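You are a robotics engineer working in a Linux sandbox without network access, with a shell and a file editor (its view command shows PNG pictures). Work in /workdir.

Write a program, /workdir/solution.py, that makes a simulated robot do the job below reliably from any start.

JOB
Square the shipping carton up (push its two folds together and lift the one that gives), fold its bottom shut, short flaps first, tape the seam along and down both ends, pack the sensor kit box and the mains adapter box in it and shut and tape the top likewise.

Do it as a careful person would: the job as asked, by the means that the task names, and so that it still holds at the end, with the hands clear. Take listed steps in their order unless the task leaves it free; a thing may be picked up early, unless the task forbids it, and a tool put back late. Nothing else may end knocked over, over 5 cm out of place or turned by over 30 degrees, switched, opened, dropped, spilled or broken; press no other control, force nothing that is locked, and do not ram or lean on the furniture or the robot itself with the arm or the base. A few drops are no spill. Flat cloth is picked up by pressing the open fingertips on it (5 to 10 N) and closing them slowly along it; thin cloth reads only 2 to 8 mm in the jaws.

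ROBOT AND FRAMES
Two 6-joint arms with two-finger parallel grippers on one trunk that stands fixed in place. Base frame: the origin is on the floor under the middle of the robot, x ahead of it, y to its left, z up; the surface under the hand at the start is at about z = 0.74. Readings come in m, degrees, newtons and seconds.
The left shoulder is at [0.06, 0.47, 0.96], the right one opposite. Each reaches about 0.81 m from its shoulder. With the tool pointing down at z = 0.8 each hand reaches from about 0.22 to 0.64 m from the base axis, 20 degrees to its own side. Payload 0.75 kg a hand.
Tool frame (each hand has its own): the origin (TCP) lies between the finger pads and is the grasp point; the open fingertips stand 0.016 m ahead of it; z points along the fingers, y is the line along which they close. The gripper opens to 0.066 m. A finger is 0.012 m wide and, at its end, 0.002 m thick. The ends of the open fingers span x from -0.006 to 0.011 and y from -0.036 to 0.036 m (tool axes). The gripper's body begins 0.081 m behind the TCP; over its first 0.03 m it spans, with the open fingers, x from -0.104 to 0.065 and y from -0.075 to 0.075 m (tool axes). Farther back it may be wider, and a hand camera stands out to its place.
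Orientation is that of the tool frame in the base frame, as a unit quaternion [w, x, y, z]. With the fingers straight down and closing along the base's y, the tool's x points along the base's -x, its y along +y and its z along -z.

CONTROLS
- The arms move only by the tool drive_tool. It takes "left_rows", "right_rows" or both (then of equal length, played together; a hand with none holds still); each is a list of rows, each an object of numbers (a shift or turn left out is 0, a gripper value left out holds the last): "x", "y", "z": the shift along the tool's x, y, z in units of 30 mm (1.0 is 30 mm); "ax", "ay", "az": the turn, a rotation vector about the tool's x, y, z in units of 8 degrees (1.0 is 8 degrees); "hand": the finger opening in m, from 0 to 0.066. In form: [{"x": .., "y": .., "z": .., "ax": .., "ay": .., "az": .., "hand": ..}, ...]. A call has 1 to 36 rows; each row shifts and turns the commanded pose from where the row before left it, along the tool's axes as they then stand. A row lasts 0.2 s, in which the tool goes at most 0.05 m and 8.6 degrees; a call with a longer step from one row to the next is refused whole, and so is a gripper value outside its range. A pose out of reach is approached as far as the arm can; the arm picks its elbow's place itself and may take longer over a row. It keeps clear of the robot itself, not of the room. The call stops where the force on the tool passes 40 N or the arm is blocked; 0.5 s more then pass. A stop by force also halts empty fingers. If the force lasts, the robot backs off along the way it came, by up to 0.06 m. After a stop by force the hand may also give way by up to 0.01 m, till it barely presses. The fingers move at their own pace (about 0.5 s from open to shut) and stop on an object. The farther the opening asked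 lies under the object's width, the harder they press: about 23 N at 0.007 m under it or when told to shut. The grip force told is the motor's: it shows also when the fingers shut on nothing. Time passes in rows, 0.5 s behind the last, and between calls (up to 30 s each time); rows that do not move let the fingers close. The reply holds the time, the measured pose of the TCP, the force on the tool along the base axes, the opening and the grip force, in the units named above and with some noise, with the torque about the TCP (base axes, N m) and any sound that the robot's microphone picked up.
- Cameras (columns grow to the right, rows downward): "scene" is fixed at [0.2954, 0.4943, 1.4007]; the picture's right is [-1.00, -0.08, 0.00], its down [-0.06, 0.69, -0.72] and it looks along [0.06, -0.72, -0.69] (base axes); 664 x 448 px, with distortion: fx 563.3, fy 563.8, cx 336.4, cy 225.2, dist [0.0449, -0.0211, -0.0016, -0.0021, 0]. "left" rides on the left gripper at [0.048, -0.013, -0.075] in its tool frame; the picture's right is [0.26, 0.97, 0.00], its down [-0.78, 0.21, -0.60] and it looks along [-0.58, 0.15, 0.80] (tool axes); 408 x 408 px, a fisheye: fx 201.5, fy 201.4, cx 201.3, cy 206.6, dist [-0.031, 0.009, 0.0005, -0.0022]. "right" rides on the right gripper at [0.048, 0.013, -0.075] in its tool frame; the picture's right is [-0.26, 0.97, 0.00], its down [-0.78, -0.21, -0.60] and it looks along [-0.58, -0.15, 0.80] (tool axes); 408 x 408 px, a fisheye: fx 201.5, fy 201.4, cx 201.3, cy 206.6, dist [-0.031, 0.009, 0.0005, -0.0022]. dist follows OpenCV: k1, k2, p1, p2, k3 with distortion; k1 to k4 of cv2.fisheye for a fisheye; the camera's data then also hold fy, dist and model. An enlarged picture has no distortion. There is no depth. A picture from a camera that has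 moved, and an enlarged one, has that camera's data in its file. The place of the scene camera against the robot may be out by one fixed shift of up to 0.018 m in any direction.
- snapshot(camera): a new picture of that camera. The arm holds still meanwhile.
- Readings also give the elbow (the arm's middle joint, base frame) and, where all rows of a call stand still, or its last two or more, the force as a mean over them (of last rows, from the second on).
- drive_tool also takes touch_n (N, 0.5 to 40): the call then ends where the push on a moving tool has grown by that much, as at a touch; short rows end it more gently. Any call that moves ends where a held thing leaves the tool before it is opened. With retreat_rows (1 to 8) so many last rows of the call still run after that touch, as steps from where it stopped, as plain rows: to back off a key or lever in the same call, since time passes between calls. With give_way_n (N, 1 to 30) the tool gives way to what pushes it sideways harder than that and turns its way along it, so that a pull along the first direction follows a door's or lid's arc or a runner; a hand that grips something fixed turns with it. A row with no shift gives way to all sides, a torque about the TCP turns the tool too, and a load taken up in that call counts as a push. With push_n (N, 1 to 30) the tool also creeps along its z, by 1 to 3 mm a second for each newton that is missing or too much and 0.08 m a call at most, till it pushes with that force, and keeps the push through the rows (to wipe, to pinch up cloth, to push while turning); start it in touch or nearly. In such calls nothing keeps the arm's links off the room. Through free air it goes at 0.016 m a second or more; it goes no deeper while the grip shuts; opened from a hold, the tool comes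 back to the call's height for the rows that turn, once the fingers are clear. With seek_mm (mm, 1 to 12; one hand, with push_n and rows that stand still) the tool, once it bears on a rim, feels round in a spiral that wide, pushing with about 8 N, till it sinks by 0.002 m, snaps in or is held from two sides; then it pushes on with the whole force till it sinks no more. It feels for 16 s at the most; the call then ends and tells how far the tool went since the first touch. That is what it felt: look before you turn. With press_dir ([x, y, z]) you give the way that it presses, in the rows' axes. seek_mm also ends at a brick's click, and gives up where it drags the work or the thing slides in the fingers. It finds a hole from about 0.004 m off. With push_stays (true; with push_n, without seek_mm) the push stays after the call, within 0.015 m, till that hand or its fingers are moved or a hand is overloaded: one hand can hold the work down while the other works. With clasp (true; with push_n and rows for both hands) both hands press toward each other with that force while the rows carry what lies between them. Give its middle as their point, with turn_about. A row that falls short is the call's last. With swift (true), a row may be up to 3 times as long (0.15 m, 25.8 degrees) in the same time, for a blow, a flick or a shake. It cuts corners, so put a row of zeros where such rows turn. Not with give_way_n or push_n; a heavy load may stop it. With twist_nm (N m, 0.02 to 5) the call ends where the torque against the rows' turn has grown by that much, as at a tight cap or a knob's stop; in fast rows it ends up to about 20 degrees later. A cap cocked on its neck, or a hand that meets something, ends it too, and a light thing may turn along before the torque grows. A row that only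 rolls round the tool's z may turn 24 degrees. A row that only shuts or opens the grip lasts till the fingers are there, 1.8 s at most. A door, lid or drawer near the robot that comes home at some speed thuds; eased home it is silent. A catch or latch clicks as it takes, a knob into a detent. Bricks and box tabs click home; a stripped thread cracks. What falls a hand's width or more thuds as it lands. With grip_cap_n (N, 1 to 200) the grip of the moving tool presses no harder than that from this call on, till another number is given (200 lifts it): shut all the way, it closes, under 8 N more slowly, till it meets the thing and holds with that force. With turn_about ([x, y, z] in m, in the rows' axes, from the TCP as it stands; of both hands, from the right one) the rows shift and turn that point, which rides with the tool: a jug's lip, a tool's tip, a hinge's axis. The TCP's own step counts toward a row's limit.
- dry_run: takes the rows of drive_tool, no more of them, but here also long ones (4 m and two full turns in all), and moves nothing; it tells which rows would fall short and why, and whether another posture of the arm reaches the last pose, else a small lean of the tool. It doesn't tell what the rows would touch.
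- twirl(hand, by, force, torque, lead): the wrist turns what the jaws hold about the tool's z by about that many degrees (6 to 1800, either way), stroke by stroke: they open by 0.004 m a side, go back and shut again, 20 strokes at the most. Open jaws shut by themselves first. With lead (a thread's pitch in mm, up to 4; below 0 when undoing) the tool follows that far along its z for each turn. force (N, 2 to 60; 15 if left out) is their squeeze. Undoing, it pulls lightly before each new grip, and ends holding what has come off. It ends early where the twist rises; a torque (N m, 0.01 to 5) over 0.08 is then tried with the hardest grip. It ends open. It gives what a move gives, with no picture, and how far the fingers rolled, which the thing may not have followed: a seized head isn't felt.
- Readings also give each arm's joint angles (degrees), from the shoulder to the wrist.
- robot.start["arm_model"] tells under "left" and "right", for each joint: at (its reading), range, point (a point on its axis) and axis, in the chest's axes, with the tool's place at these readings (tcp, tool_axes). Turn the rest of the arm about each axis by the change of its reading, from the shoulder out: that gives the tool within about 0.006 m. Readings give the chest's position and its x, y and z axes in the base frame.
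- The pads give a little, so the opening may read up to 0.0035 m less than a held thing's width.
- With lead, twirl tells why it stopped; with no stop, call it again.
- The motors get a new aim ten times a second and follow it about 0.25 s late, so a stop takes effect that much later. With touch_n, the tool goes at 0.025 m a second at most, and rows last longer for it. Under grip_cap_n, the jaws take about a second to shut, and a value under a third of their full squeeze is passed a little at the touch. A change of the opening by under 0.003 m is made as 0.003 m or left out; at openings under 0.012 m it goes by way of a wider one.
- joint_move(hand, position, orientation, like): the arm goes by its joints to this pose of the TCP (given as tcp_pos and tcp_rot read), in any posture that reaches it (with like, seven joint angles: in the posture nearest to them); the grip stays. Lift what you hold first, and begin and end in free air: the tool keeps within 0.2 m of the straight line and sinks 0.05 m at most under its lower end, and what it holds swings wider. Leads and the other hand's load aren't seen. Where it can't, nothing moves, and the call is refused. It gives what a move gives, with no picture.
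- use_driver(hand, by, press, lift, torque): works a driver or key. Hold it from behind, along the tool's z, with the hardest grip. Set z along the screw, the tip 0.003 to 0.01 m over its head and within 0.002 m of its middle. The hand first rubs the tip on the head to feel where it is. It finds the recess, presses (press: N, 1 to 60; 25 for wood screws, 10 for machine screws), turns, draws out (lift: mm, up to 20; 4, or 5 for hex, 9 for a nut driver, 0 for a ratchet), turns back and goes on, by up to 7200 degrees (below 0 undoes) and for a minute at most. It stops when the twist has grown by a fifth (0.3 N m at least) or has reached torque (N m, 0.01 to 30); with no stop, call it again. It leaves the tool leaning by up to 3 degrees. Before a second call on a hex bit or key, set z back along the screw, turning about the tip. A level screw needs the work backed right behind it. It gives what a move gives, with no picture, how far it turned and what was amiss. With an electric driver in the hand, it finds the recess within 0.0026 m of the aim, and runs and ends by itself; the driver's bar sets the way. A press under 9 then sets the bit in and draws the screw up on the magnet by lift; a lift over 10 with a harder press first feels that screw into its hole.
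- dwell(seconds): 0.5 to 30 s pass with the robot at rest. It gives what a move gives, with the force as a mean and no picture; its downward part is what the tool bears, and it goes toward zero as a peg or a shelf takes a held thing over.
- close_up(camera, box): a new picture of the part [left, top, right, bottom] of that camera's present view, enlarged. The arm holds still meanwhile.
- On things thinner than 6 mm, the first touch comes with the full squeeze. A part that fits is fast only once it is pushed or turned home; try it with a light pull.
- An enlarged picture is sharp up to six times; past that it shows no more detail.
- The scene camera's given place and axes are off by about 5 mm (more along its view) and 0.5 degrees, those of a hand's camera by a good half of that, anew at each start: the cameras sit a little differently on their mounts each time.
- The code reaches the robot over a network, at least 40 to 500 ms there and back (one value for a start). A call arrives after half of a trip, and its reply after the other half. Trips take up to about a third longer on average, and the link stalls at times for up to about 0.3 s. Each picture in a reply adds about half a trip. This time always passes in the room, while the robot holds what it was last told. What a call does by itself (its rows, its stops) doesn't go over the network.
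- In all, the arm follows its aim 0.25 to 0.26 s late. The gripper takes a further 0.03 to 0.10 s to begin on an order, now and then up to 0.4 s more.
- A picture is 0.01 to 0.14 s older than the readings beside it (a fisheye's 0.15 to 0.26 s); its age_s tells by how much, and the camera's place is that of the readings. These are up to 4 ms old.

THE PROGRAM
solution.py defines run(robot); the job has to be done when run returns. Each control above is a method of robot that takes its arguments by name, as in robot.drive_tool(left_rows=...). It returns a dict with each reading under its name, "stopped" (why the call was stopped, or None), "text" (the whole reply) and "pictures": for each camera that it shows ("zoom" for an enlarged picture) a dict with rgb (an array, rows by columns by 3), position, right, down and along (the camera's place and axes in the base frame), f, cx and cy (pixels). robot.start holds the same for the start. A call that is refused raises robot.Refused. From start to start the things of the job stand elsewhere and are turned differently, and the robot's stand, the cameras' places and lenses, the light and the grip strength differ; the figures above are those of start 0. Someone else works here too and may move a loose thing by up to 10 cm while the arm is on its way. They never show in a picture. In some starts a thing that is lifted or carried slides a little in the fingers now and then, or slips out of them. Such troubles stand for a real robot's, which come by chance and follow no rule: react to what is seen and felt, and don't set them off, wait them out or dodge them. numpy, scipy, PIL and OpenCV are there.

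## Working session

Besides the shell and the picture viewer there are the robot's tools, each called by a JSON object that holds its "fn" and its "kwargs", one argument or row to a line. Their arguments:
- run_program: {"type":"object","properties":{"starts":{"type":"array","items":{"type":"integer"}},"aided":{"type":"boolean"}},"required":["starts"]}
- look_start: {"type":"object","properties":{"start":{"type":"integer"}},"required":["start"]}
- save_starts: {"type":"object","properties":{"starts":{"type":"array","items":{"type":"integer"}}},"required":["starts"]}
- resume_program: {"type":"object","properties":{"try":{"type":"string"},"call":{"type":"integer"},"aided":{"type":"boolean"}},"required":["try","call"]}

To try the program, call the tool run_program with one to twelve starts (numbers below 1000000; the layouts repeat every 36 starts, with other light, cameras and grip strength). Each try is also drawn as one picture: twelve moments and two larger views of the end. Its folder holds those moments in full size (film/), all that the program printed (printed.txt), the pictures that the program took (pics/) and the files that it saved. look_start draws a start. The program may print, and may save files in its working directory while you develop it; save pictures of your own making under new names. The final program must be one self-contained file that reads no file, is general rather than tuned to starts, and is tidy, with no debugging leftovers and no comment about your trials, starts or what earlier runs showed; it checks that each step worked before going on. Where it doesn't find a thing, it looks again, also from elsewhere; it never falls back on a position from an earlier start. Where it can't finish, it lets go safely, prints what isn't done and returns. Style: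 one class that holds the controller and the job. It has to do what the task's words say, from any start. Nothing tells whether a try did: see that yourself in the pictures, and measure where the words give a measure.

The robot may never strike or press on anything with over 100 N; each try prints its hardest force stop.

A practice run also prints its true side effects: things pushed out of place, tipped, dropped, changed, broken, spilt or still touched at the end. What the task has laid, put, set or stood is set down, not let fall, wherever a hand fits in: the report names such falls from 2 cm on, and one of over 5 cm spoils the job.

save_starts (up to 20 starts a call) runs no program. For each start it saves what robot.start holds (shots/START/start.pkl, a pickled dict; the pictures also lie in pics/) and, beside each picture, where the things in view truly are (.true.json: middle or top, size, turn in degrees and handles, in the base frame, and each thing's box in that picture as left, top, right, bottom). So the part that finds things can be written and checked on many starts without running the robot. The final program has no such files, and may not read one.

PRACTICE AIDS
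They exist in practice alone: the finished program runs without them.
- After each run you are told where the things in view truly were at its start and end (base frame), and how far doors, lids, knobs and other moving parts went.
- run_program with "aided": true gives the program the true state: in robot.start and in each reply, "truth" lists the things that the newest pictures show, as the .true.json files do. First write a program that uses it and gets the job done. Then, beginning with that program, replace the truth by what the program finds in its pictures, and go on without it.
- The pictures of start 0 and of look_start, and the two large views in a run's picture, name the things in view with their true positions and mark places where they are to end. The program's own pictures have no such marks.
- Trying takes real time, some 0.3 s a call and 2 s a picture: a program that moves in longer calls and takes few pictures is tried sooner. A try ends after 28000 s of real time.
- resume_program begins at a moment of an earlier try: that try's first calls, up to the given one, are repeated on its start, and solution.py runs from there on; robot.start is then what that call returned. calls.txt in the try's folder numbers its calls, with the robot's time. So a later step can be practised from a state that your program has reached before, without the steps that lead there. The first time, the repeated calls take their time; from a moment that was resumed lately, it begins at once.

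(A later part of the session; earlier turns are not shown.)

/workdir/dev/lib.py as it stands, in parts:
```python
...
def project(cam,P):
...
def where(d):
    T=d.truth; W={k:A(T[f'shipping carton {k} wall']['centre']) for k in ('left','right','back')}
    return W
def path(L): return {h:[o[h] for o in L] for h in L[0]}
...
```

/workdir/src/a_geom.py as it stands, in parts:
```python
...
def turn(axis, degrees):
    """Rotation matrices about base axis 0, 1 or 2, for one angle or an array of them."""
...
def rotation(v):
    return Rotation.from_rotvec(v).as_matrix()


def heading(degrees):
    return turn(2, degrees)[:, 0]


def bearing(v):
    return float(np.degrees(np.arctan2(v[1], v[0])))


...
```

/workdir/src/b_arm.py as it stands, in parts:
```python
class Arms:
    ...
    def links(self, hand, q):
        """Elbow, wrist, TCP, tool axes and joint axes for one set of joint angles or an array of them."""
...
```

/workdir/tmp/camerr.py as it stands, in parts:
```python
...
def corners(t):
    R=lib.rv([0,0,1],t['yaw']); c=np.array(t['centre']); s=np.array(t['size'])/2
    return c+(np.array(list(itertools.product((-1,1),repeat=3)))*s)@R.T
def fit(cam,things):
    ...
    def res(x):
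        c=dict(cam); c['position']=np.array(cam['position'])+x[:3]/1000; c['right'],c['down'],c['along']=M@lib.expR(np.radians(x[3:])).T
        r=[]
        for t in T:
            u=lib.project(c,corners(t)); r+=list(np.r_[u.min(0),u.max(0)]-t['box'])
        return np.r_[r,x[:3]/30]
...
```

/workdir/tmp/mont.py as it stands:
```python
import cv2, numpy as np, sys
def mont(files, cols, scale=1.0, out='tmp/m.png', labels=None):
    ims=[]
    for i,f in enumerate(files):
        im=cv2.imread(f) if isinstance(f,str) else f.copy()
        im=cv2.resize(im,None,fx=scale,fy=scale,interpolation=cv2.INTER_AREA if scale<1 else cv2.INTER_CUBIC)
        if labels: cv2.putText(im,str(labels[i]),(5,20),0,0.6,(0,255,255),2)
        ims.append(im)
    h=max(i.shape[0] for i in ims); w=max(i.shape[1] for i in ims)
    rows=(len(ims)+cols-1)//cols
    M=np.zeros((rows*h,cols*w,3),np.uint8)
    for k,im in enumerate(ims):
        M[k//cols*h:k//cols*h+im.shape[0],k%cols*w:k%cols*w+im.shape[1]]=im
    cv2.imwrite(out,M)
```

View /workdir/tmp/m.png

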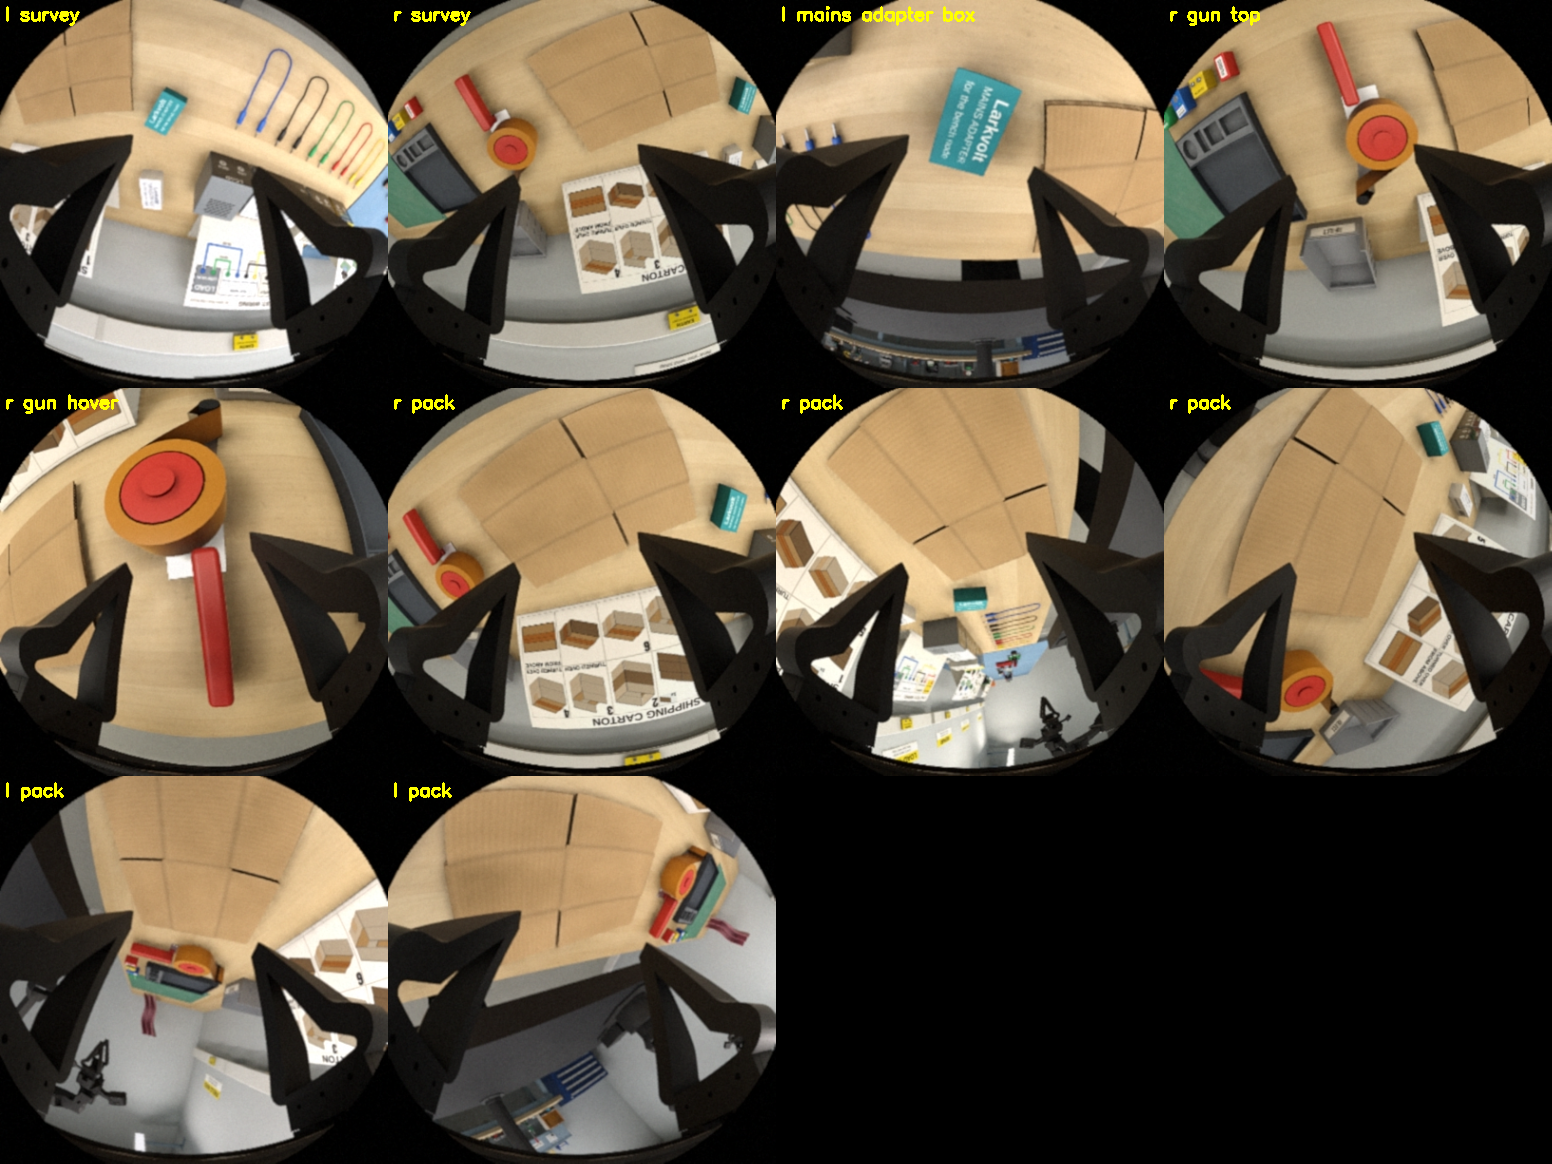

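```bash
cd /workdir && cat > tmp/o2.py <<'E'
import sys,pickle,glob,numpy as np,cv2
sys.path.insert(0,'dev'); sys.path.insert(0,'tmp'); import lib
from mont import mont
ims=[];lab=[]
for f in sorted(glob.glob('data/a_*.pkl')):
    S=pickle.load(open(f,'rb'))
    for s in S[:2]:
        cam=s['pic']; y0=s['pose'][0][1]
        Yy,Xx=np.meshgrid(np.arange(y0+0.38,y0-0.38,-0.003),np.arange(0.8,0.1,-0.003))
        P=np.stack([Xx,Yy,0*Xx+0.76],-1)
        uv=lib.project(cam,P.reshape(-1,3)).reshape(*Xx.shape,2).astype('f4')
        ims.append(cv2.remap(cam['rgb'][:,:,::-1].copy(),uv[...,0],uv[...,1],cv2.INTER_LINEAR)); lab.append(f[7:-4])
mont(ims,6,1,'tmp/m.png',lab)
E
python3 tmp/o2.py
```

```text
(no output)
```

View /workdir/tmp/m.png

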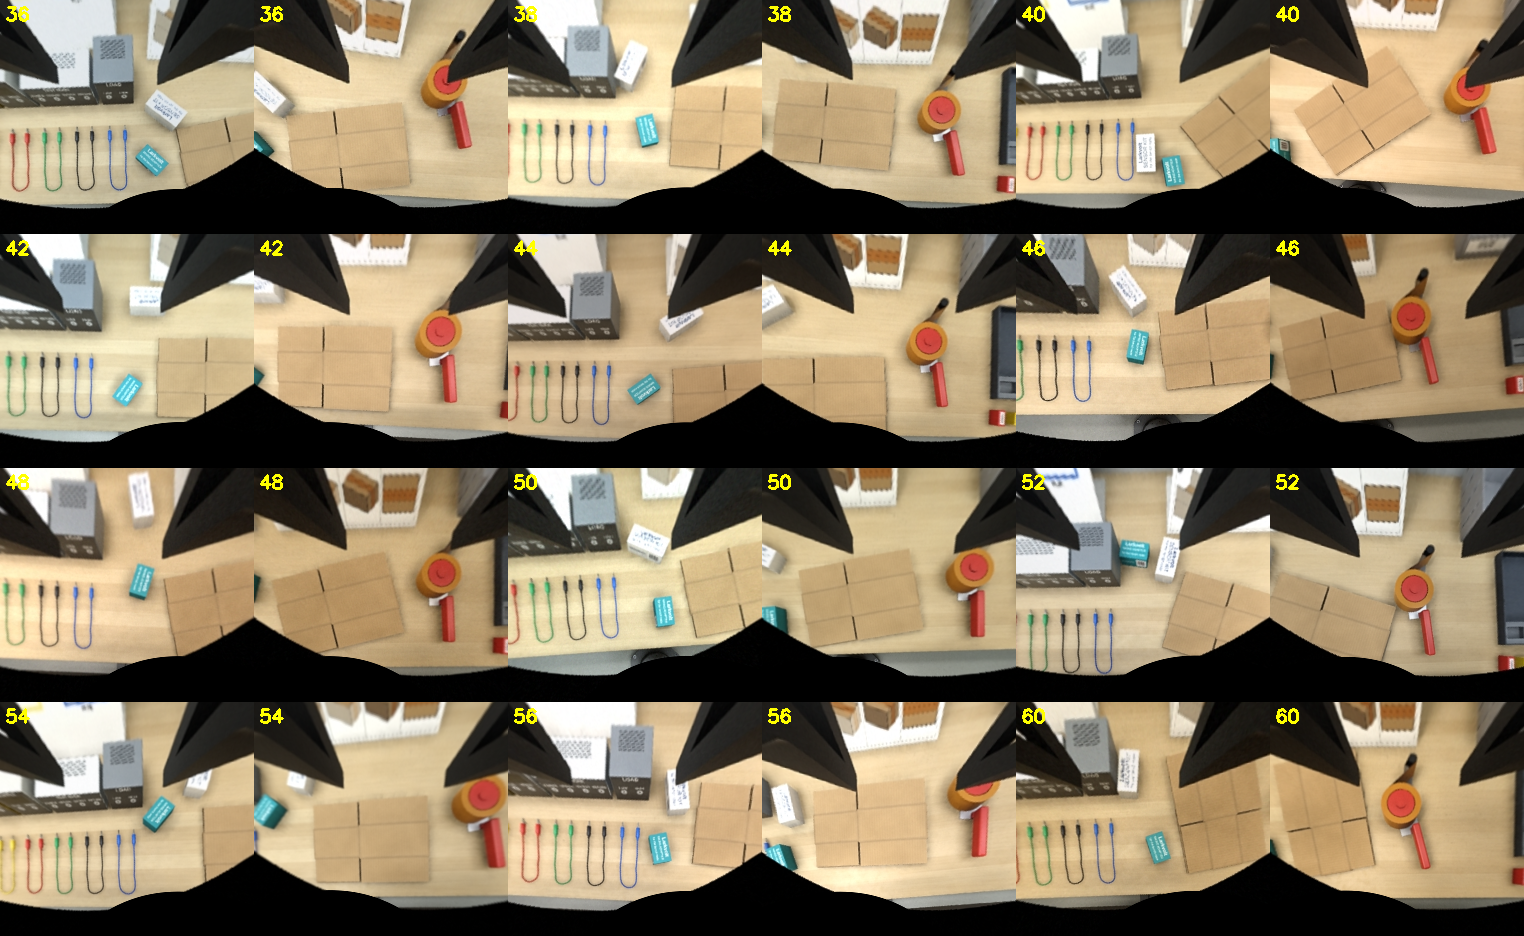

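```bash
cd /workdir && cat > src/c_see.py <<'E'
# ---- seeing: a view is a hand camera's picture; a shape is a thing's faces and the dark lines on it

def pixels(view, points):
    """Where points show in a fisheye view."""
    c = (points - view["position"]) @ view["axes"].T
    r = np.hypot(c[..., 0], c[..., 1]) + 1e-9
    a = np.arctan2(r, c[..., 2])
    scale = a * np.polyval([*view["dist"][::-1], 1], a * a) / r
    return np.stack([view["cx"] + view["f"] * c[..., 0] * scale, view["cy"] + view["fy"] * c[..., 1] * scale], -1)


def sample(view, uv):
    """The colours at an array of picture places."""
    flat = uv.reshape(-1, uv.shape[-2], 2).astype(np.float32)
    colours = cv2.remap(view["colour"], flat, None, cv2.INTER_LINEAR, borderMode=cv2.BORDER_REPLICATE)
    return colours.reshape(*uv.shape[:-1], 3)


def in_sight(view, points):
    """Which points lie within the view and behind no part of the robot."""
    ray = points - view["position"]
    far = np.linalg.norm(ray, axis=-1, keepdims=True)
    ray = ray / far
    seen = ray @ view["axes"][2] > np.cos(np.radians(55))
    centres, radii = view["robot"]
    offsets = centres - view["position"]
    along = ray @ offsets.T
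    hidden = (np.sum(offsets ** 2, 1) - along ** 2 < radii ** 2) & (along > 0) & (along < far)
    return seen & ~hidden.any(-1)


def behind(faces, eye, points):
    """Which points a face hides; a face is a parallelogram, given by its corners."""
    corner, a, b = faces[:, 0], faces[:, 1] - faces[:, 0], faces[:, 3] - faces[:, 0]
    ray = points - eye
    matrix = np.stack(np.broadcast_arrays(a, b, -ray[:, None]), -1) + 1e-9 * np.eye(3)
    u, v, t = np.moveaxis(np.linalg.solve(matrix, np.broadcast_to(eye - corner, matrix.shape[:-1])[..., None])[..., 0], -1, 0)
    ahead = (1 - t) * np.linalg.norm(ray, axis=1)[:, None]
    return ((abs(u - 0.5) < 0.51) & (abs(v - 0.5) < 0.51) & (t > 0) & (ahead > 0.004)).any(1)


def plate(corner, a, b):
    return [corner, corner + a, corner + a + b, corner + b]


def sides(outline):
    return [(outline[i - 1], outline[i]) for i in range(len(outline))]


def cuboid(centre, size, R):
    """A cuboid's top and side faces, and its edges."""
    low = plate(centre - R @ size / 2, R[:, 0] * size[0], R[:, 1] * size[1])
    up = R[:, 2] * size[2]
    top = [p + up for p in low]
    return [top] + [plate(p, q - p, up) for p, q in sides(low)], sides(top) + sides(low) + list(zip(low, top))


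def skewed(view, error, points):
    """Points as the camera sees them when the hand is turned (degrees) about its tips and shifted by `error`."""
    return view["tips"] + (points - view["tips"] - error[3:]) @ rotation(np.radians(error[:3]))


def edge_marks(view, ends, dark, reach):
    """For short stretches of outline: their normals, and the offsets and strengths of the best edges beside them."""
    tangent = ends[:, 1] - ends[:, 0]
    normal = tangent[:, ::-1] * (-1, 1) / (np.linalg.norm(tangent, axis=1)[:, None] + 1e-9)
    line = ends[:, None, 0] + tangent[:, None] * np.linspace(0.05, 0.95, 9)[:, None]
    offsets = np.arange(-reach - 3, reach + 3.1, 0.5)
    profile = sample(view, line[:, :, None] + normal[:, None, None] * offsets[:, None]).mean(1)
    step = profile[:, 8:-4] - profile[:, 4:-8]
    step = np.sqrt(step.mean(-1) ** 2 + 4 * step.var(-1))
    light = profile.mean(-1)
    ridge = np.maximum(np.minimum(light[:, 12:], light[:, :-12]) - light[:, 6:-6], 0)
    strength = np.where(dark[:, None], ridge, step)
    before, middle, after = strength[:, :-2], strength[:, 1:-1], strength[:, 2:]
    peaks = np.where((middle > before) & (middle >= after), middle, 0)
    place = offsets[7:-7] + 0.25 * np.clip((after - before) / (2 * middle - before - after + 1e-9), -1, 1)
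    best = np.argsort(-peaks, axis=1)[:, :6]
    height = np.take_along_axis(peaks, best, 1) ** 2
    return normal, np.take_along_axis(place, best, 1), height / (height + 0.05 ** 2)


def align(view, shape, guess, spread, doubt, reaches=(20, 8, 4)):
    """Fit a shape's values and the hand's error to a view. Gives both, the share of edges found and their scatter."""
    count = len(guess)
    prior, spread = np.r_[guess, view["error"]], np.r_[spread, doubt] + 1e-9
    x, random = np.zeros(len(prior)), np.random.default_rng(0)

    def outline(x):
        values = prior + x * spread
        faces, edges, lines = shape(values[:count])
        return (skewed(view, values[count:], np.array(faces)), skewed(view, values[count:], np.array(edges + lines)),
                np.arange(len(edges) + len(lines)) >= len(edges))

    for reach in reaches:
        faces, edges, dark = outline(x)
        parts = np.clip(np.linalg.norm(np.diff(pixels(view, edges), axis=1), axis=-1)[:, 0] / 12, 1, 25).astype(int)
        which = np.repeat(np.arange(len(edges)), parts)
        shares = np.concatenate([(np.arange(n)[:, None] + (0, 1, 0.5)) / n for n in parts])[..., None]
        spots = edges[which, :1] * (1 - shares) + edges[which, 1:] * shares
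        uv = pixels(view, spots)
        keep = in_sight(view, spots).all(1) & ~behind(faces, view["position"], spots[:, 2])
        keep &= np.linalg.norm(uv[:, 1] - uv[:, 0], axis=1) > 3
        if keep.sum() < 8:
            return prior[:count], prior[count:], 0.0, spread
        which, shares, uv = which[keep], shares[keep, 2], uv[keep]
        normal, place, weight = edge_marks(view, uv, dark[which], reach)
        J = []
        for nudge in 0.02 * np.eye(len(x)):
            moved = outline(x + nudge)[1][which]
            J.append(np.sum((pixels(view, moved[:, 0] * (1 - shares) + moved[:, 1] * shares) - uv[:, 2]) * normal, 1) / 0.02)
        J = np.array(J).T
        tries = random.normal(size=(60, len(x)))
        tries *= np.linspace(0, 1, 60)[:, None] * np.minimum(1.5, reach / np.abs(tries @ J.T).max(1))[:, None]
        for blur in np.geomspace(reach / 5, 0.9, 10):
            miss = place - (tries @ J.T)[..., None]
            match = weight * np.exp(-0.5 * (miss / blur) ** 2)
            trust = match / (match.sum(-1, keepdims=True) + 0.15) / (3 * blur ** 2)
            firm = np.einsum("pn,ni,nj->pij", trust.sum(-1), J, J, optimize=True) + np.eye(len(x))
            tries = np.linalg.solve(firm, ((trust * place).sum(-1) @ J - x)[..., None])[..., 0]
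        best = np.argmax(np.log(match.max(-1) + 0.15).sum(1) / 3 - 0.5 * np.sum((x + tries) ** 2, 1))
        x = x + tries[best]
    values = prior + x * spread
    if 'DRAW' in globals(): DRAW(view, uv, normal, J @ tries[best], match[best].max(-1))
    return values[:count], values[count:], match[best].max(-1).mean(), spread * np.sqrt(np.diag(np.linalg.inv(firm[best])))


def box_shape(size, height):
    return lambda v: (*cuboid(vec(v[0], v[1], height), size, turn(2, v[2])), [])


def pack_shape(v):
    """The flat carton: its outline, the slots between the upper layer's flaps and their creases."""
    R = turn(2, v[2])
    at = lambda u, w, z=0.0125: vec(v[0], v[1], TABLE) + R @ vec(u, w, z)
    top = [at(-0.18, -0.1235, 0.008), at(0.18, -0.1255), at(0.18, 0.1255), at(-0.18, 0.1235, 0.008)]
    lines = [line for s in (-1, 1) for line in ((at(-0.03, s * 0.053), at(-0.03, s * 0.12)),
                                                (at(-0.03, s * HIGH_HINGE), at(0.18, s * HIGH_HINGE)),
                                                (at(-0.03, s * LOW_HINGE), at(-0.18, s * LOW_HINGE, 0.008)))]
    return [top], sides(top), lines
E
cat > dev/vis.py <<'E'
import sys,pickle,glob,time,numpy as np,cv2
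sys.path.insert(0,'/workdir/tmp'); from mont import mont
for f in ('a_geom','b_arm','c_see','d_job'): exec(open(f'/workdir/src/{f}.py').read())
np.set_printoptions(precision=1,suppress=True,linewidth=200)
def mkview(s):
    p=s['pic']; a=Arms.__new__(Arms); a.shoulder={h:vec(0.06,0.47*SIDE[h],0.96) for h in HANDS}; a.load={h:np.zeros((0,4)) for h in HANDS}
    P,R=s['pose']; y=s['w']/2
    loc=np.array([(x,k*(y+out),z,r) for k in(-1,1) for x,out,z,r in FINGER])
    return dict(p,position=np.array(p['position']),axes=np.array([p['right'],p['down'],p['along']]),colour=np.log(cv2.GaussianBlur(p['rgb'].astype('f4'),(0,0),0.7)+12),tips=P+TIP*R[:,2],error=np.zeros(6),robot=(P+loc[:,:3]@R.T,loc[:,3]))
FINGER=[(0.002,0.001,0.011,0.008),(0.002,0.004,0.0,0.011),(0.002,0.008,-0.013,0.015),(0.002,0.013,-0.028,0.02),(0,0.022,-0.04,0.026),(0,0.02,-0.06,0.026)]
OUT=[]
def DRAW(view,uv,normal,d,m):
    im=cv2.resize(view['rgb'][:,:,::-1],None,fx=2,fy=2,interpolation=cv2.INTER_CUBIC)
    for (a,b,_),n,dd,mm in zip(uv,normal,d,m):
        a,b=(a*0.75+b*0.25+n*dd+0.25)*2,(b*0.75+a*0.25+n*dd+0.25)*2
        cv2.line(im,tuple((a*16).astype(int)),tuple((b*16).astype(int)),(0,255,0) if mm>0.3 else (255,0,255),1,cv2.LINE_AA,4)
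    OUT.append(im)
def packtruth(T):
    t=T['shipping carton inside']; y=t['yaw']; b=T['shipping carton back wall']['centre']; l=T['shipping carton left wall']['centre']
    y=bearing(vec(*b)-l); c=vec(*b)-heading(y)*0.075
    return vec(c[0],c[1],y)
E
cat > tmp/t1.py <<'E'
exec(open('dev/vis.py').read())
lab=[]
for f in sorted(glob.glob('data/a_*.pkl')):
    S=pickle.load(open(f,'rb'))
    if len(S)<3: continue
    for s in S:
        if s['tag']!='pack' and (s['tag'],s['hand'])!=('survey','right'): continue
        v=mkview(s); t0=time.time()
        x,e,q,sd=align(v,pack_shape,packtruth(s['truth']),[0,0,0],[4,4,4,0.008,0.008,0.008],(30,15,8,4))
        R=s['pose'][1]
        print(f[7:-4],s['hand'][0],s['q'].round().astype(int),'rot',e[:3],'tool',e[:3]@R,'mm',e[3:]*1000,'q %.2f'%q,sd[3:6],sd[6:]*1000); lab.append(f[7:-4])
print(time.time()-t0)
mont(OUT[6:12],3,0.65,'tmp/m.png',lab[6:12])
E
python3 tmp/t1.py
```

```text
42 r [ 34 -10 103  -7  77  35] rot [2.6 3.6 2.4] tool [-3.   3.6 -1.8] mm [-1.6  0.7 -6.2] q 0.54 [0.7 1.1 0.4] [5.4 3.9 3.2]
42 r [50 15 85 -4 77 50] rot [1.9 4.2 1.8] tool [-2.   4.2 -1.7] mm [-0.2 -4.1 -1.2] q 0.57 [0.6 0.8 0.2] [3.3 2.9 1.2]
42 r [ 31   6 107  20  58 -68] rot [3.6 1.8 1.4] tool [-2.2 -3.6 -0.7] mm [-1.5 -4.8 -0.1] q 0.53 [0.5 0.7 0.3] [2.5 2.7 1.6]
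42 r [ 28 -14 147  60  23   7] rot [ 2.4 -0.1 -0. ] tool [-2.1  0.8  0.7] mm [ 6.7 -1.7  1.9] q 0.60 [0.4 0.5 0.3] [1.3 1.6 1.5]
42 l [ 49  28  80  30  48 -57] rot [-0.7 -0.4  1.5] tool [-1.1 -0.7 -1. ] mm [-0.8  0.6 -3.9] q 0.51 [0.5 0.6 0.3] [2.3 2.1 1.6]
42 l [  48   29   84   36   43 -154] rot [-1.2  0.1  1.5] tool [-1.2  0.9 -1.3] mm [ 3.3  0.3 -2.2] q 0.50 [0.5 0.6 0.3] [1.8 1.3 1.9]
48 r [ 34 -10 103  -7  77  35] rot [-0.4  0.1 -0.2] tool [0.4 0.1 0.1] mm [ 2.3 -0.4 -6.2] q 0.55 [0.8 1.  0.5] [4.9 4.9 3.3]
48 r [45 12 89 -4 75 46] rot [-0.2  0.   0.1] tool [ 0.2  0.  -0.1] mm [ 2.5 -1.6 -5.2] q 0.51 [0.5 0.8 0.2] [3.2 2.5 1.4]
48 r [ 25   5 108  21  60 -75] rot [0.4 0.6 0.7] tool [-0.8 -0.4 -0.4] mm [-1.7  1.6 -7.4] q 0.58 [0.5 0.6 0.3] [2.4 2.4 1.5]
48 r [ 18 -14 146  60  30  -1] rot [0.7 0.5 1.2] tool [-0.4  1.4 -0.4] mm [ 4.6  4.8 -2.4] q 0.60 [0.4 0.6 0.3] [1.7 1.9 1.9]
48 l [ 50  36  67  28  52 -53] rot [-1.9  3.1  2.6] tool [ 1.  -2.  -3.9] mm [ 1.1 -5.2  0.8] q 0.52 [0.4 0.6 0.3] [2.3 1.9 1.8]
48 l [  50   36   72   34   46 -149] rot [-2.2  3.3  2.4] tool [-2.2 -1.1 -3.9] mm [-4.4 -0.7 -1.2] q 0.49 [0.4 0.5 0.3] [1.7 1.2 1.8]
50 r [ 34 -10 103  -7  78  35] rot [ 1.1 -0.8 -1.6] tool [-0.8 -0.8  1.8] mm [ 3.5 -1.2 -1.3] q 0.55 [0.7 0.9 0.4] [4.5 4.4 3. ]
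50 r [39 12 89 -3 75 40] rot [ 1.2 -0.8 -1.4] tool [-1.1 -0.8  1.6] mm [ 2.8 -0.  -1.5] q 0.51 [0.5 0.8 0.2] [3.3 2.7 1.3]
50 r [ 18   8 104  21  63 -81] rot [ 1.2  0.2 -1.2] tool [ 0.3 -1.2  1.2] mm [ 0.5  2.5 -4.3] q 0.59 [0.5 0.6 0.3] [2.4 2.5 1.4]
50 r [  8 -10 142  59  36  -7] rot [ 0.9  0.4 -1. ] tool [-0.6 -0.   1.2] mm [ 4.1  0.4 -2.9] q 0.61 [0.4 0.6 0.3] [1.5 1.9 1.7]
50 l [ 50  47  46  25  61 -48] rot [-1.5 -2.8 -2.4] tool [-0.9 -1.5  3.6] mm [-0.8 -1.8 -0.2] q 0.54 [0.5 0.6 0.3] [2.3 2.1 1.8]
50 l [  49   47   52   30   54 -143] rot [-2.3 -2.9 -2. ] tool [-2.3  1.   3.4] mm [-2.6 -1.4 -0.9] q 0.59 [0.4 0.5 0.2] [1.7 1.3 1.8]
52 r [ 34 -10 103  -7  77  34] rot [-4.3 -2.9 -1.2] tool [ 4.5 -2.9  0.3] mm [ 4.  -0.9 -7.5] q 0.58 [1.2 1.5 0.5] [7.  6.  4.9]
52 r [56 14 87 -4 76 57] rot [-3.  -2.7 -1. ] tool [ 3.  -2.7  0.7] mm [13.1 -8.7 -4.4] q 0.54 [0.6 0.9 0.3] [3.5 3.  1.5]
52 r [ 37   2 111  19  56 -63] rot [-2.4 -0.4  0.4] tool [ 0.2  2.4 -0.6] mm [  0.6  -0.6 -12.1] q 0.56 [0.5 0.6 0.3] [2.3 2.4 1.3]
52 r [ 40 -18 150  53  16  23] rot [-1.3  0.6  2.4] tool [ 1.5  1.4 -1.9] mm [  2.1   0.7 -11.9] q 0.55 [0.4 0.5 0.2] [1.4 1.3 1.4]
52 l [ 51  21  92  32  43 -58] rot [ 0.9 -1.4 -0.8] tool [-0.7  0.9  1.4] mm [ 1.1 -1.7 -5.7] q 0.61 [0.4 0.5 0.3] [2.  1.5 1.4]
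52 l [  50   22   96   40   38 -158] rot [ 0.9 -0.6 -1.3] tool [ 0.9 -0.3  1.4] mm [-0.6 -2.8 -6.8] q 0.55 [0.5 0.5 0.2] [1.7 1.3 1.7]
0.04721355438232422
```

View /workdir/tmp/m.png

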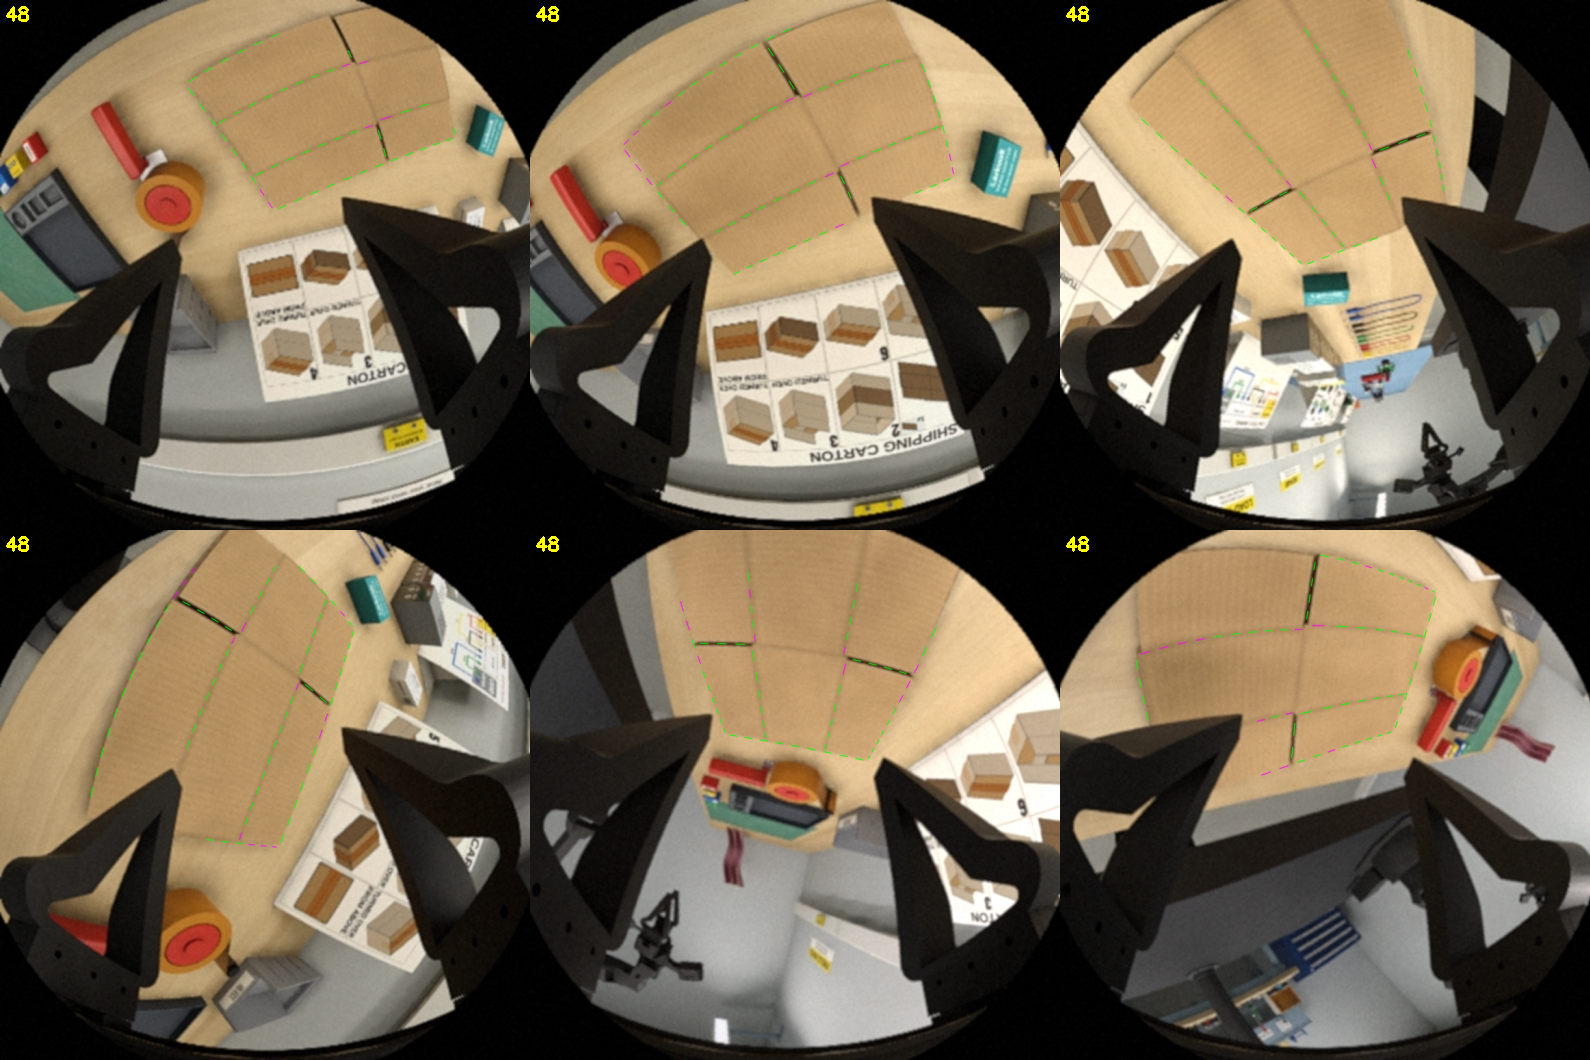

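```bash
cd /workdir && sed -i 's/return values\[:count\], values\[count:\], match\[best\].max(-1).mean(), spread \* np.sqrt(np.diag(np.linalg.inv(firm\[best\])))/return values[:count], values[count:], match[best].max(-1).mean(), np.outer(spread, spread) * np.linalg.inv(firm[best])/' src/c_see.py && cat > tmp/t2.py <<'E'
exec(open('dev/vis.py').read())
a=Arms.__new__(Arms); a.shoulder={h:vec(0.06,0.47*SIDE[h],0.96) for h in HANDS}
def jac(h,q):
    elbow,wrist,tcp,R,axes=a.links(h,q); piv=np.array([a.shoulder[h]]*2+[elbow]+[wrist]*3); axes=np.array(axes)
    return np.vstack([axes.T,np.radians(np.cross(axes,tcp+TIP*R[:,2]-piv)).T]),R
for f in sorted(glob.glob('data/a_*.pkl')):
    S=pickle.load(open(f,'rb'))
    if len(S)<3: continue
    for h in HANDS:
        A=[];b=[];O=[]
        for s in S:
            if s['hand']!=h: continue
            v=mkview(s); T=s['truth']
            if s['tag'] in BOXES:
                t=T[s['tag']]; x,e,q,C=align(v,box_shape(BOXES[s['tag']],0.76),vec(*t['centre'][:2],t['yaw']),[0,0,0],[4,4,4,0.008,0.008,0.008],(30,15,8,4))
            elif s['tag']=='pack' or (s['tag'],h)==('survey','right'):
                x,e,q,C=align(v,pack_shape,packtruth(T),[0,0,0],[4,4,4,0.008,0.008,0.008],(30,15,8,4))
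            else: continue
            C=C[3:,3:]+np.diag([0.2]*3+[0.0007]*3)**2; W=np.linalg.cholesky(np.linalg.inv(C)).T
            J,R=jac(h,s['q']); M=np.c_[J,np.vstack([np.zeros((3,3)),R*0.001])]
            A.append(W@M); b.append(W@e); O.append((M,e,W,s['tag'][:5]))
        x=np.linalg.lstsq(np.vstack(A+[np.diag([1/3]*6+[1/2]*3)]),np.r_[np.concatenate(b),np.zeros(9)],rcond=None)[0]
        print(f[7:-4],h,'dq',x[:6],'mount',x[6:])
        for M,e,W,tag in O: r=e-M@x; print('     ',tag,r[:3],r[3:]*1000,'chi2 %.1f'%np.sum((W@r)**2))
E
python3 tmp/t2.py
```

```text
42 left dq [ 0.3 -0.2  0.3 -0.3 -1.1  1.8] mount [ 3.2  0.2 -0.5]
      mains [1.8 1.4 0.8] [ 1.  -1.9  3.8] chi2 5.6
      pack [-0.4 -0.5 -0.1] [-1.4 -0.3 -3.1] chi2 3.6
      pack [-1.  -0.1  0. ] [-0.4  1.9 -3.2] chi2 4.1
42 right dq [-1.7  0.2 -0.1  3.8  1.1 -4.2] mount [-0.2  2.4  1.1]
      surve [1.  0.5 0.3] [ 3.7 -2.5 -2.6] chi2 4.3
      pack [0.7 0.6 0.1] [ 3.  -3.9  1.5] chi2 3.7
      pack [1.  0.4 0.3] [ 1.1 -5.7 -2.1] chi2 5.5
      pack [0.9 0.  0.3] [ 0.5 -2.6 -2. ] chi2 4.8
48 left dq [-0.9  0.1 -0.5  2.6  1.1  1.7] mount [-4.9  0.3  2.5]
      mains [ 0.3 -0.2  0.5] [-0.3  0.5  2.3] chi2 4.1
      pack [-0.8 -0.3  0.3] [-0.1 -0.5 -4. ] chi2 6.3
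      pack [-0.9 -0.1 -0. ] [-1.3  0.6 -3.8] chi2 5.6
48 right dq [ 0.1  1.  -1.1 -0.4  1.1  0.2] mount [-1.7  1.5  3.3]
      surve [ 0.4 -0.5 -0. ] [-2.  -2.2 -3. ] chi2 1.0
      pack [ 0.8 -0.4  0.1] [-0.8 -3.7  0. ] chi2 2.7
      pack [ 1.  -0.3  0.2] [-1.3 -2.  -2.9] chi2 4.7
      pack [ 0.5 -0.2  0.3] [ 0.  -1.2 -1.1] chi2 1.5
50 left dq [ 0.3 -1.   2.   0.6 -2.3 -3.8] mount [ 0.3  1.6 -0.2]
      mains [-0.3 -0.7  0.1] [-0.5  0.7  2.1] chi2 1.7
      pack [-0.3 -0.3  0.1] [-0.3  1.  -2.2] chi2 2.2
      pack [-1.3 -0.2  0.1] [-1.2  1.9 -3.9] chi2 7.4
50 right dq [ 0.4  0.  -0.2 -0.2 -0.3  2. ] mount [-2.5  0.5  2.9]
      surve [ 0.6 -0.2 -0. ] [-0.6 -4.1 -0.5] chi2 1.6
      pack [ 0.8 -0.3  0.1] [-0.5 -3.5 -0.1] chi2 2.7
      pack [1.3 0.  0.3] [-0.3 -3.1 -3.4] chi2 7.5
      pack [ 0.5 -0.3  0.2] [-0.4 -1.4 -1.8] chi2 2.2
52 left dq [ 0.4  0.3 -0.2 -2.1  0.1  0.6] mount [2.2 2.1 1.2]
      senso [ 0.7  1.  -0.1] [-0.9 -0.3  1.9] chi2 6.0
      mains [-0.  -0.2  1.1] [-0.   7.8  5.6] chi2 42.4
      pack [-0.4 -0.2  0.1] [-0.9 -4.   0.3] chi2 18.3
      pack [-0.4  0.4 -0.2] [-1.6 -1.2 -3.2] chi2 13.1
52 right dq [ 0.9  0.9 -0.6 -3.9  1.   2.4] mount [-6.3 -1.2  4.7]
      surve [-0.8 -1.9  0.1] [-8.4  7.8 -3. ] chi2 8.3
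      pack [ 0.1 -0.3 -0.1] [ 0.3 -2.8  2.8] chi2 10.8
      pack [ 1.1 -0.2 -0. ] [-0.9 -2.2 -2.4] chi2 6.5
      pack [0.3 0.1 0.2] [ 0.8 -0.3 -2.7] chi2 5.2
```

```bash
cd /workdir && cat > tmp/t3.py <<'E'
exec(open('dev/vis.py').read())
np.set_printoptions(precision=2)
a=Arms.__new__(Arms); a.shoulder={h:vec(0.06,0.47*SIDE[h],0.96) for h in HANDS}
def jac(h,q):
    elbow,wrist,tcp,R,axes=a.links(h,q); piv=np.array([a.shoulder[h]]*2+[elbow]+[wrist]*3); axes=np.array(axes)
    lever=-np.cross(axes,wrist+0.08*R[:,2]-piv)[:,2]
    return np.vstack([axes.T,np.radians(np.cross(axes,tcp+TIP*R[:,2]-piv)).T]),R,lever
rows=[];keys=[]
for f in sorted(glob.glob('data/a_*.pkl')):
    S=pickle.load(open(f,'rb'))
    if len(S)<3: continue
    for s in S:
        h=s['hand']; v=mkview(s); T=s['truth']
        if s['tag'] in BOXES:
            if f[7:-4]=='52' and 'mains' in s['tag']: continue
            t=T[s['tag']]; x,e,q,C=align(v,box_shape(BOXES[s['tag']],0.76),vec(*t['centre'][:2],t['yaw']),[0,0,0],[4,4,4,0.008,0.008,0.008],(30,15,8,4))
        elif s['tag']=='pack' or (s['tag'],h)==('survey','right'):
            x,e,q,C=align(v,pack_shape,packtruth(T),[0,0,0],[4,4,4,0.008,0.008,0.008],(30,15,8,4))
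        else: continue
        if (f,h) not in keys: keys.append((f,h))
        C=C[3:,3:]+np.diag([0.2]*3+[0.0007]*3)**2; W=np.linalg.cholesky(np.linalg.inv(C)).T
        J,R,lever=jac(h,s['q']); pk=s['tag'] not in BOXES
        u=heading(packtruth(T)[2]); w=np.cross(Z,u)
        common=np.c_[(J*lever)[:,1:5],np.r_[0,0,0,0,0,0.001]*pk,np.r_[w,np.radians(np.cross(w,v['tips']-vec(*packtruth(T)[:2],0.75)))]*pk,np.r_[0,0,0,u*0.001]*pk]
        rows.append((keys.index((f,h)),np.c_[J,np.vstack([np.zeros((3,3)),R*0.001])],common,e,W,f[7:-4]+h[0]+s['tag'][:4]))
n=9*len(keys)+7; A=[];b=[];Ms=[]
for k,M,Cm,e,W,_ in rows:
    F=np.zeros((6,n)); F[:,9*k:9*k+9]=M; F[:,-7:]=Cm; Ms.append(F); A.append(W@F); b.append(W@e)
P=np.diag(([1/3]*6+[1/2]*3)*len(keys)+[1/10]*4+[1/5,1/2,1/3]); AA=np.vstack(A+[P])
x=np.linalg.lstsq(AA,np.r_[np.concatenate(b),np.zeros(n)],rcond=None)[0]; sd=np.sqrt(np.diag(np.linalg.inv(AA.T@AA)))
print('common',x[-7:],sd[-7:])
for k,key in enumerate(keys): print(key,x[9*k:9*k+9])
R=np.array([e-F@x for (k,M,Cm,e,W,t),F in zip(rows,Ms)]); print('rms',np.sqrt((R**2).mean(0))*([1]*3+[1000]*3),'chi2',[round(float(np.sum((r[4]@q)**2)),1) for r,q in zip(rows,R)])
E
python3 tmp/t3.py
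```

```text
common [-0.3  -3.94 -7.62 -6.29 -7.26  0.16 -1.34] [0.68 2.61 3.76 6.21 1.01 0.14 0.92]
('data/a_42.pkl', 'right') [-2.09 -0.31  1.02  3.98  1.6  -4.72  0.06  3.36 -1.63]
('data/a_42.pkl', 'left') [ 0.16 -0.29  1.26 -0.06 -0.63  1.51  2.58 -0.22 -0.65]
('data/a_48.pkl', 'right') [-0.3   0.53  0.04 -0.25  1.51 -0.39 -1.5   2.25  1.03]
('data/a_48.pkl', 'left') [-0.97  0.05  0.51  2.73  1.52  1.65 -4.98  0.33  2.55]
('data/a_50.pkl', 'right') [-0.07 -0.47  0.9  -0.07  0.12  1.46 -2.3   1.24  0.58]
('data/a_50.pkl', 'left') [ 0.22 -0.96  2.79  0.67 -1.73 -3.8   0.08  1.74 -0.14]
('data/a_52.pkl', 'right') [ 0.51  0.46  0.56 -3.74  1.5   1.95 -5.97 -0.24  1.56]
('data/a_52.pkl', 'left') [ 0.42  0.22  1.28 -1.04 -0.35 -0.57 -1.04  2.17 -0.32]
rms [0.59 0.52 0.23 1.91 2.22 1.37] chi2 [4.3, 2.0, 2.0, 3.1, 2.0, 2.0, 1.9, 0.4, 1.0, 0.9, 2.0, 0.8, 2.5, 2.9, 1.2, 0.4, 0.8, 4.0, 0.6, 1.0, 4.7, 8.1, 0.7, 7.9, 3.0, 1.7, 1.8, 2.4]
```

```bash
cd /workdir && cat > tmp/t4.py <<'E'
exec(open('dev/vis.py').read())
np.set_printoptions(precision=2)
a=Arms.__new__(Arms); a.shoulder={h:vec(0.06,0.47*SIDE[h],0.96) for h in HANDS}
def jac(h,q):
    elbow,wrist,tcp,R,axes=a.links(h,q); piv=np.array([a.shoulder[h]]*2+[elbow]+[wrist]*3); axes=np.array(axes)
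    lever=-np.cross(axes,wrist+0.08*R[:,2]-piv)[:,2]
    return np.vstack([axes.T,np.radians(np.cross(axes,tcp+TIP*R[:,2]-piv)).T]),R,lever
D0=vec(-0.18,0.18,-0.03,0.1225,0.1255,0.0465,0.0505,0.008,0.0125)
def shp(v):
    def f(d):
        u0,u1,us,ws,wl,cs,cl,z0,z1=D0+d/1000
        R=turn(2,v[2]); at=lambda u,w,z=z1: vec(v[0],v[1],TABLE)+R@vec(u,w,z)
        top=[at(u0,-ws,z0),at(u1,-wl),at(u1,wl),at(u0,ws,z0)]
        edges=[(at(u0,-ws,z0),at(u0,ws,z0)),(at(u1,-wl),at(u1,wl))]+[e for s in(-1,1) for e in((at(u0,s*ws,z0),at(us,s*ws)),(at(us,s*wl),at(u1,s*wl)))]
        lines=[l for s in(-1,1) for l in((at(us,s*0.053),at(us,s*0.12)),(at(us,s*cl),at(u1,s*cl)),(at(us,s*cs),at(u0,s*cs,z0)))]
        return [[p-Z*0.01 for p in top]],edges,lines
    return f
rows=[];keys=[];NC=9+4
for f in sorted(glob.glob('data/a_*.pkl')):
    S=pickle.load(open(f,'rb'))
    if len(S)<3: continue
    for s in S:
        h=s['hand']; v=mkview(s); T=s['truth']; dd=vec(4,4,4,0.008,0.008,0.008)
        if s['tag'] in BOXES:
            if f[7:-4]=='52' and 'mains' in s['tag']: continue
            t=T[s['tag']]; x,e,q,C=align(v,box_shape(BOXES[s['tag']],0.76),vec(*t['centre'][:2],t['yaw']),[0,0,0],dd,(30,15,8,4)); C=C[3:,3:]; m=e; pri=dd; nd=0
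        elif s['tag']=='pack' or (s['tag'],h)==('survey','right'):
            x,e,q,C=align(v,shp(packtruth(T)),np.zeros(9),[3]*9,dd,(30,15,8,4)); m=np.r_[x,e]; pri=np.r_[[3]*9,dd]; nd=9
        else: continue
        if (f,h) not in keys: keys.append((f,h))
        I=np.linalg.inv(C); g=I@m; I=I-np.diag(pri**-2.0)*0.999; m=np.linalg.solve(I,g)
        C=np.linalg.inv(I)+np.diag([0.5]*nd+[0.2]*3+[0.0007]*3)**2; I=np.linalg.inv(C); W=np.linalg.cholesky((I+I.T)/2).T
        J,R,lever=jac(h,s['q'])
        rows.append((keys.index((f,h)),np.c_[J,np.vstack([np.zeros((3,3)),R*0.001])],(J*lever)[:,1:5],m,W,nd))
n=9*len(keys)+NC; A=[];b=[]
for k,M,Cm,m,W,nd in rows:
    F=np.zeros((nd+6,n)); F[nd:,9*k:9*k+9]=M; F[nd:,-4:]=Cm; F[:nd,n-NC:n-NC+nd]=np.eye(nd); A.append(W@F); b.append(W@m)
P=np.diag(([1/1,1/0.7,1/1,1/3,1/2,1/3]+[1/2]*3)*len(keys)+[1/3]*7+[1/1.5]*2+[1/10]*4); AA=np.vstack(A+[P]); bb=np.r_[np.concatenate(b),np.zeros(n)]
x=np.linalg.lstsq(AA,bb,rcond=None)[0]; sd=np.sqrt(np.diag(np.linalg.inv(AA.T@AA)))
print('dims',D0*1000+x[-NC:-4],sd[-NC:-4],'flex',x[-4:],sd[-4:])
for k,key in enumerate(keys): print(key,x[9*k:9*k+9])
print([round(float(np.sum((a_@x-b_)**2)),1) for a_,b_ in zip(A,b)])
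E
python3 tmp/t4.py
```

```text
dims [-180.79  180.41  -29.54  123.67  127.13   47.08   51.32    7.01   13.49] [0.92 1.07 0.8  0.49 0.45 0.27 0.25 1.06 0.89] flex [ 0.03 -0.19 -0.5  -4.44] [0.47 1.3  3.89 5.63]
('data/a_42.pkl', 'right') [-1.79 -0.34  0.28  3.69  1.18 -4.37  0.27  2.54 -2.85]
('data/a_42.pkl', 'left') [-0.02 -0.22 -0.05  0.03 -0.31  1.66  3.33 -0.89 -1.17]
('data/a_48.pkl', 'right') [ 0.1   0.25 -0.59 -0.53  1.06  0.02 -0.94  1.81  2.02]
('data/a_48.pkl', 'left') [-1.07 -0.06 -0.35  2.96  1.4   1.58 -4.05  0.54  1.54]
('data/a_50.pkl', 'right') [ 0.16 -0.38  0.07 -0.25 -0.25  1.68 -2.05  0.84 -1.01]
('data/a_50.pkl', 'left') [-0.07 -0.6   1.09  1.12 -1.27 -4.06  0.06  1.65 -1.3 ]
('data/a_52.pkl', 'right') [ 0.97  0.46 -0.08 -4.15  0.83  2.56 -5.73 -0.77  0.58]
('data/a_52.pkl', 'left') [ 0.29  0.02  0.25 -1.31 -0.22 -0.38 -0.5   0.71 -0.46]
[2.4, 1.8, 4.1, 3.5, 5.3, 1.4, 1.6, 3.7, 0.8, 0.8, 1.1, 1.5, 2.8, 2.5, 2.5, 1.5, 1.9, 2.5, 1.2, 3.4, 2.6, 11.6, 0.6, 6.0, 1.9, 1.9, 1.1, 2.6]
```

```bash
cd /workdir && cat > tmp/t5.py <<'E'
exec(open('dev/vis.py').read())
import json
acc={h:[] for h in HANDS}; V={}
for s in range(36):
    st=pickle.load(open(f'shots/{s}/start.pkl','rb'))
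    for h in HANDS:
        p=st['pictures'][h]; w,x,y,z=st[h+'_tcp_rot']; R=Rotation.from_quat([x,y,z,w]).as_matrix(); P=vec(*st[h+'_tcp_pos'])
        v=mkview(dict(pic=p,pose=(P,R),w=0.066)); V[h,s]=(v,P,R)
        if s<3: print(h,(v['position']-P)@R*1000,p['f'],p['cx'],p['cy'],st[h+'_grip_width'])
        Yy,Zz=np.meshgrid(np.arange(-0.08,0.08,0.0002),np.arange(0.03,-0.05,-0.0002))
        pts=P+np.stack([0*Yy+0.006,Yy,Zz],-1)@R.T
        im=cv2.remap(p['rgb'][:,:,::-1].copy(),pixels(v,pts).astype('f4'),None,cv2.INTER_CUBIC); acc[h].append(im)
ims=[]
for h in HANDS:
    for im in (acc[h][6],np.mean(np.minimum(acc[h],70),0)*3.6):
        im=(255*(im/255)**(0.6 if im.dtype==np.uint8 else 1)).astype('u1')
        for y in np.arange(-0.08,0.081,0.01):
            for z in np.arange(-0.05,0.031,0.01): cv2.circle(im,(int(round((y+0.08)/0.0002)),int(round((0.03-z)/0.0002))),3 if abs(y)+abs(z)<1e-6 else 1,(0,0,255),-1)
        ims.append(im)
mont(ims,2,1,'tmp/m.png')
E
python3 tmp/t5.py
```

```text
left [ 48.  -12.6 -74.4] 201.5 201.3 206.6 0.0661
right [ 48.   13.2 -74.6] 201.5 201.3 206.6 0.0661
left [ 47.8 -13.  -74.7] 201.5 201.3 206.6 0.0659
right [ 47.8  13.2 -74.4] 201.5 201.3 206.6 0.0659
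left [ 48.5 -13.2 -74.4] 201.5 201.3 206.6 0.0659
right [ 48.8  12.5 -74.4] 201.5 201.3 206.6 0.0659
```

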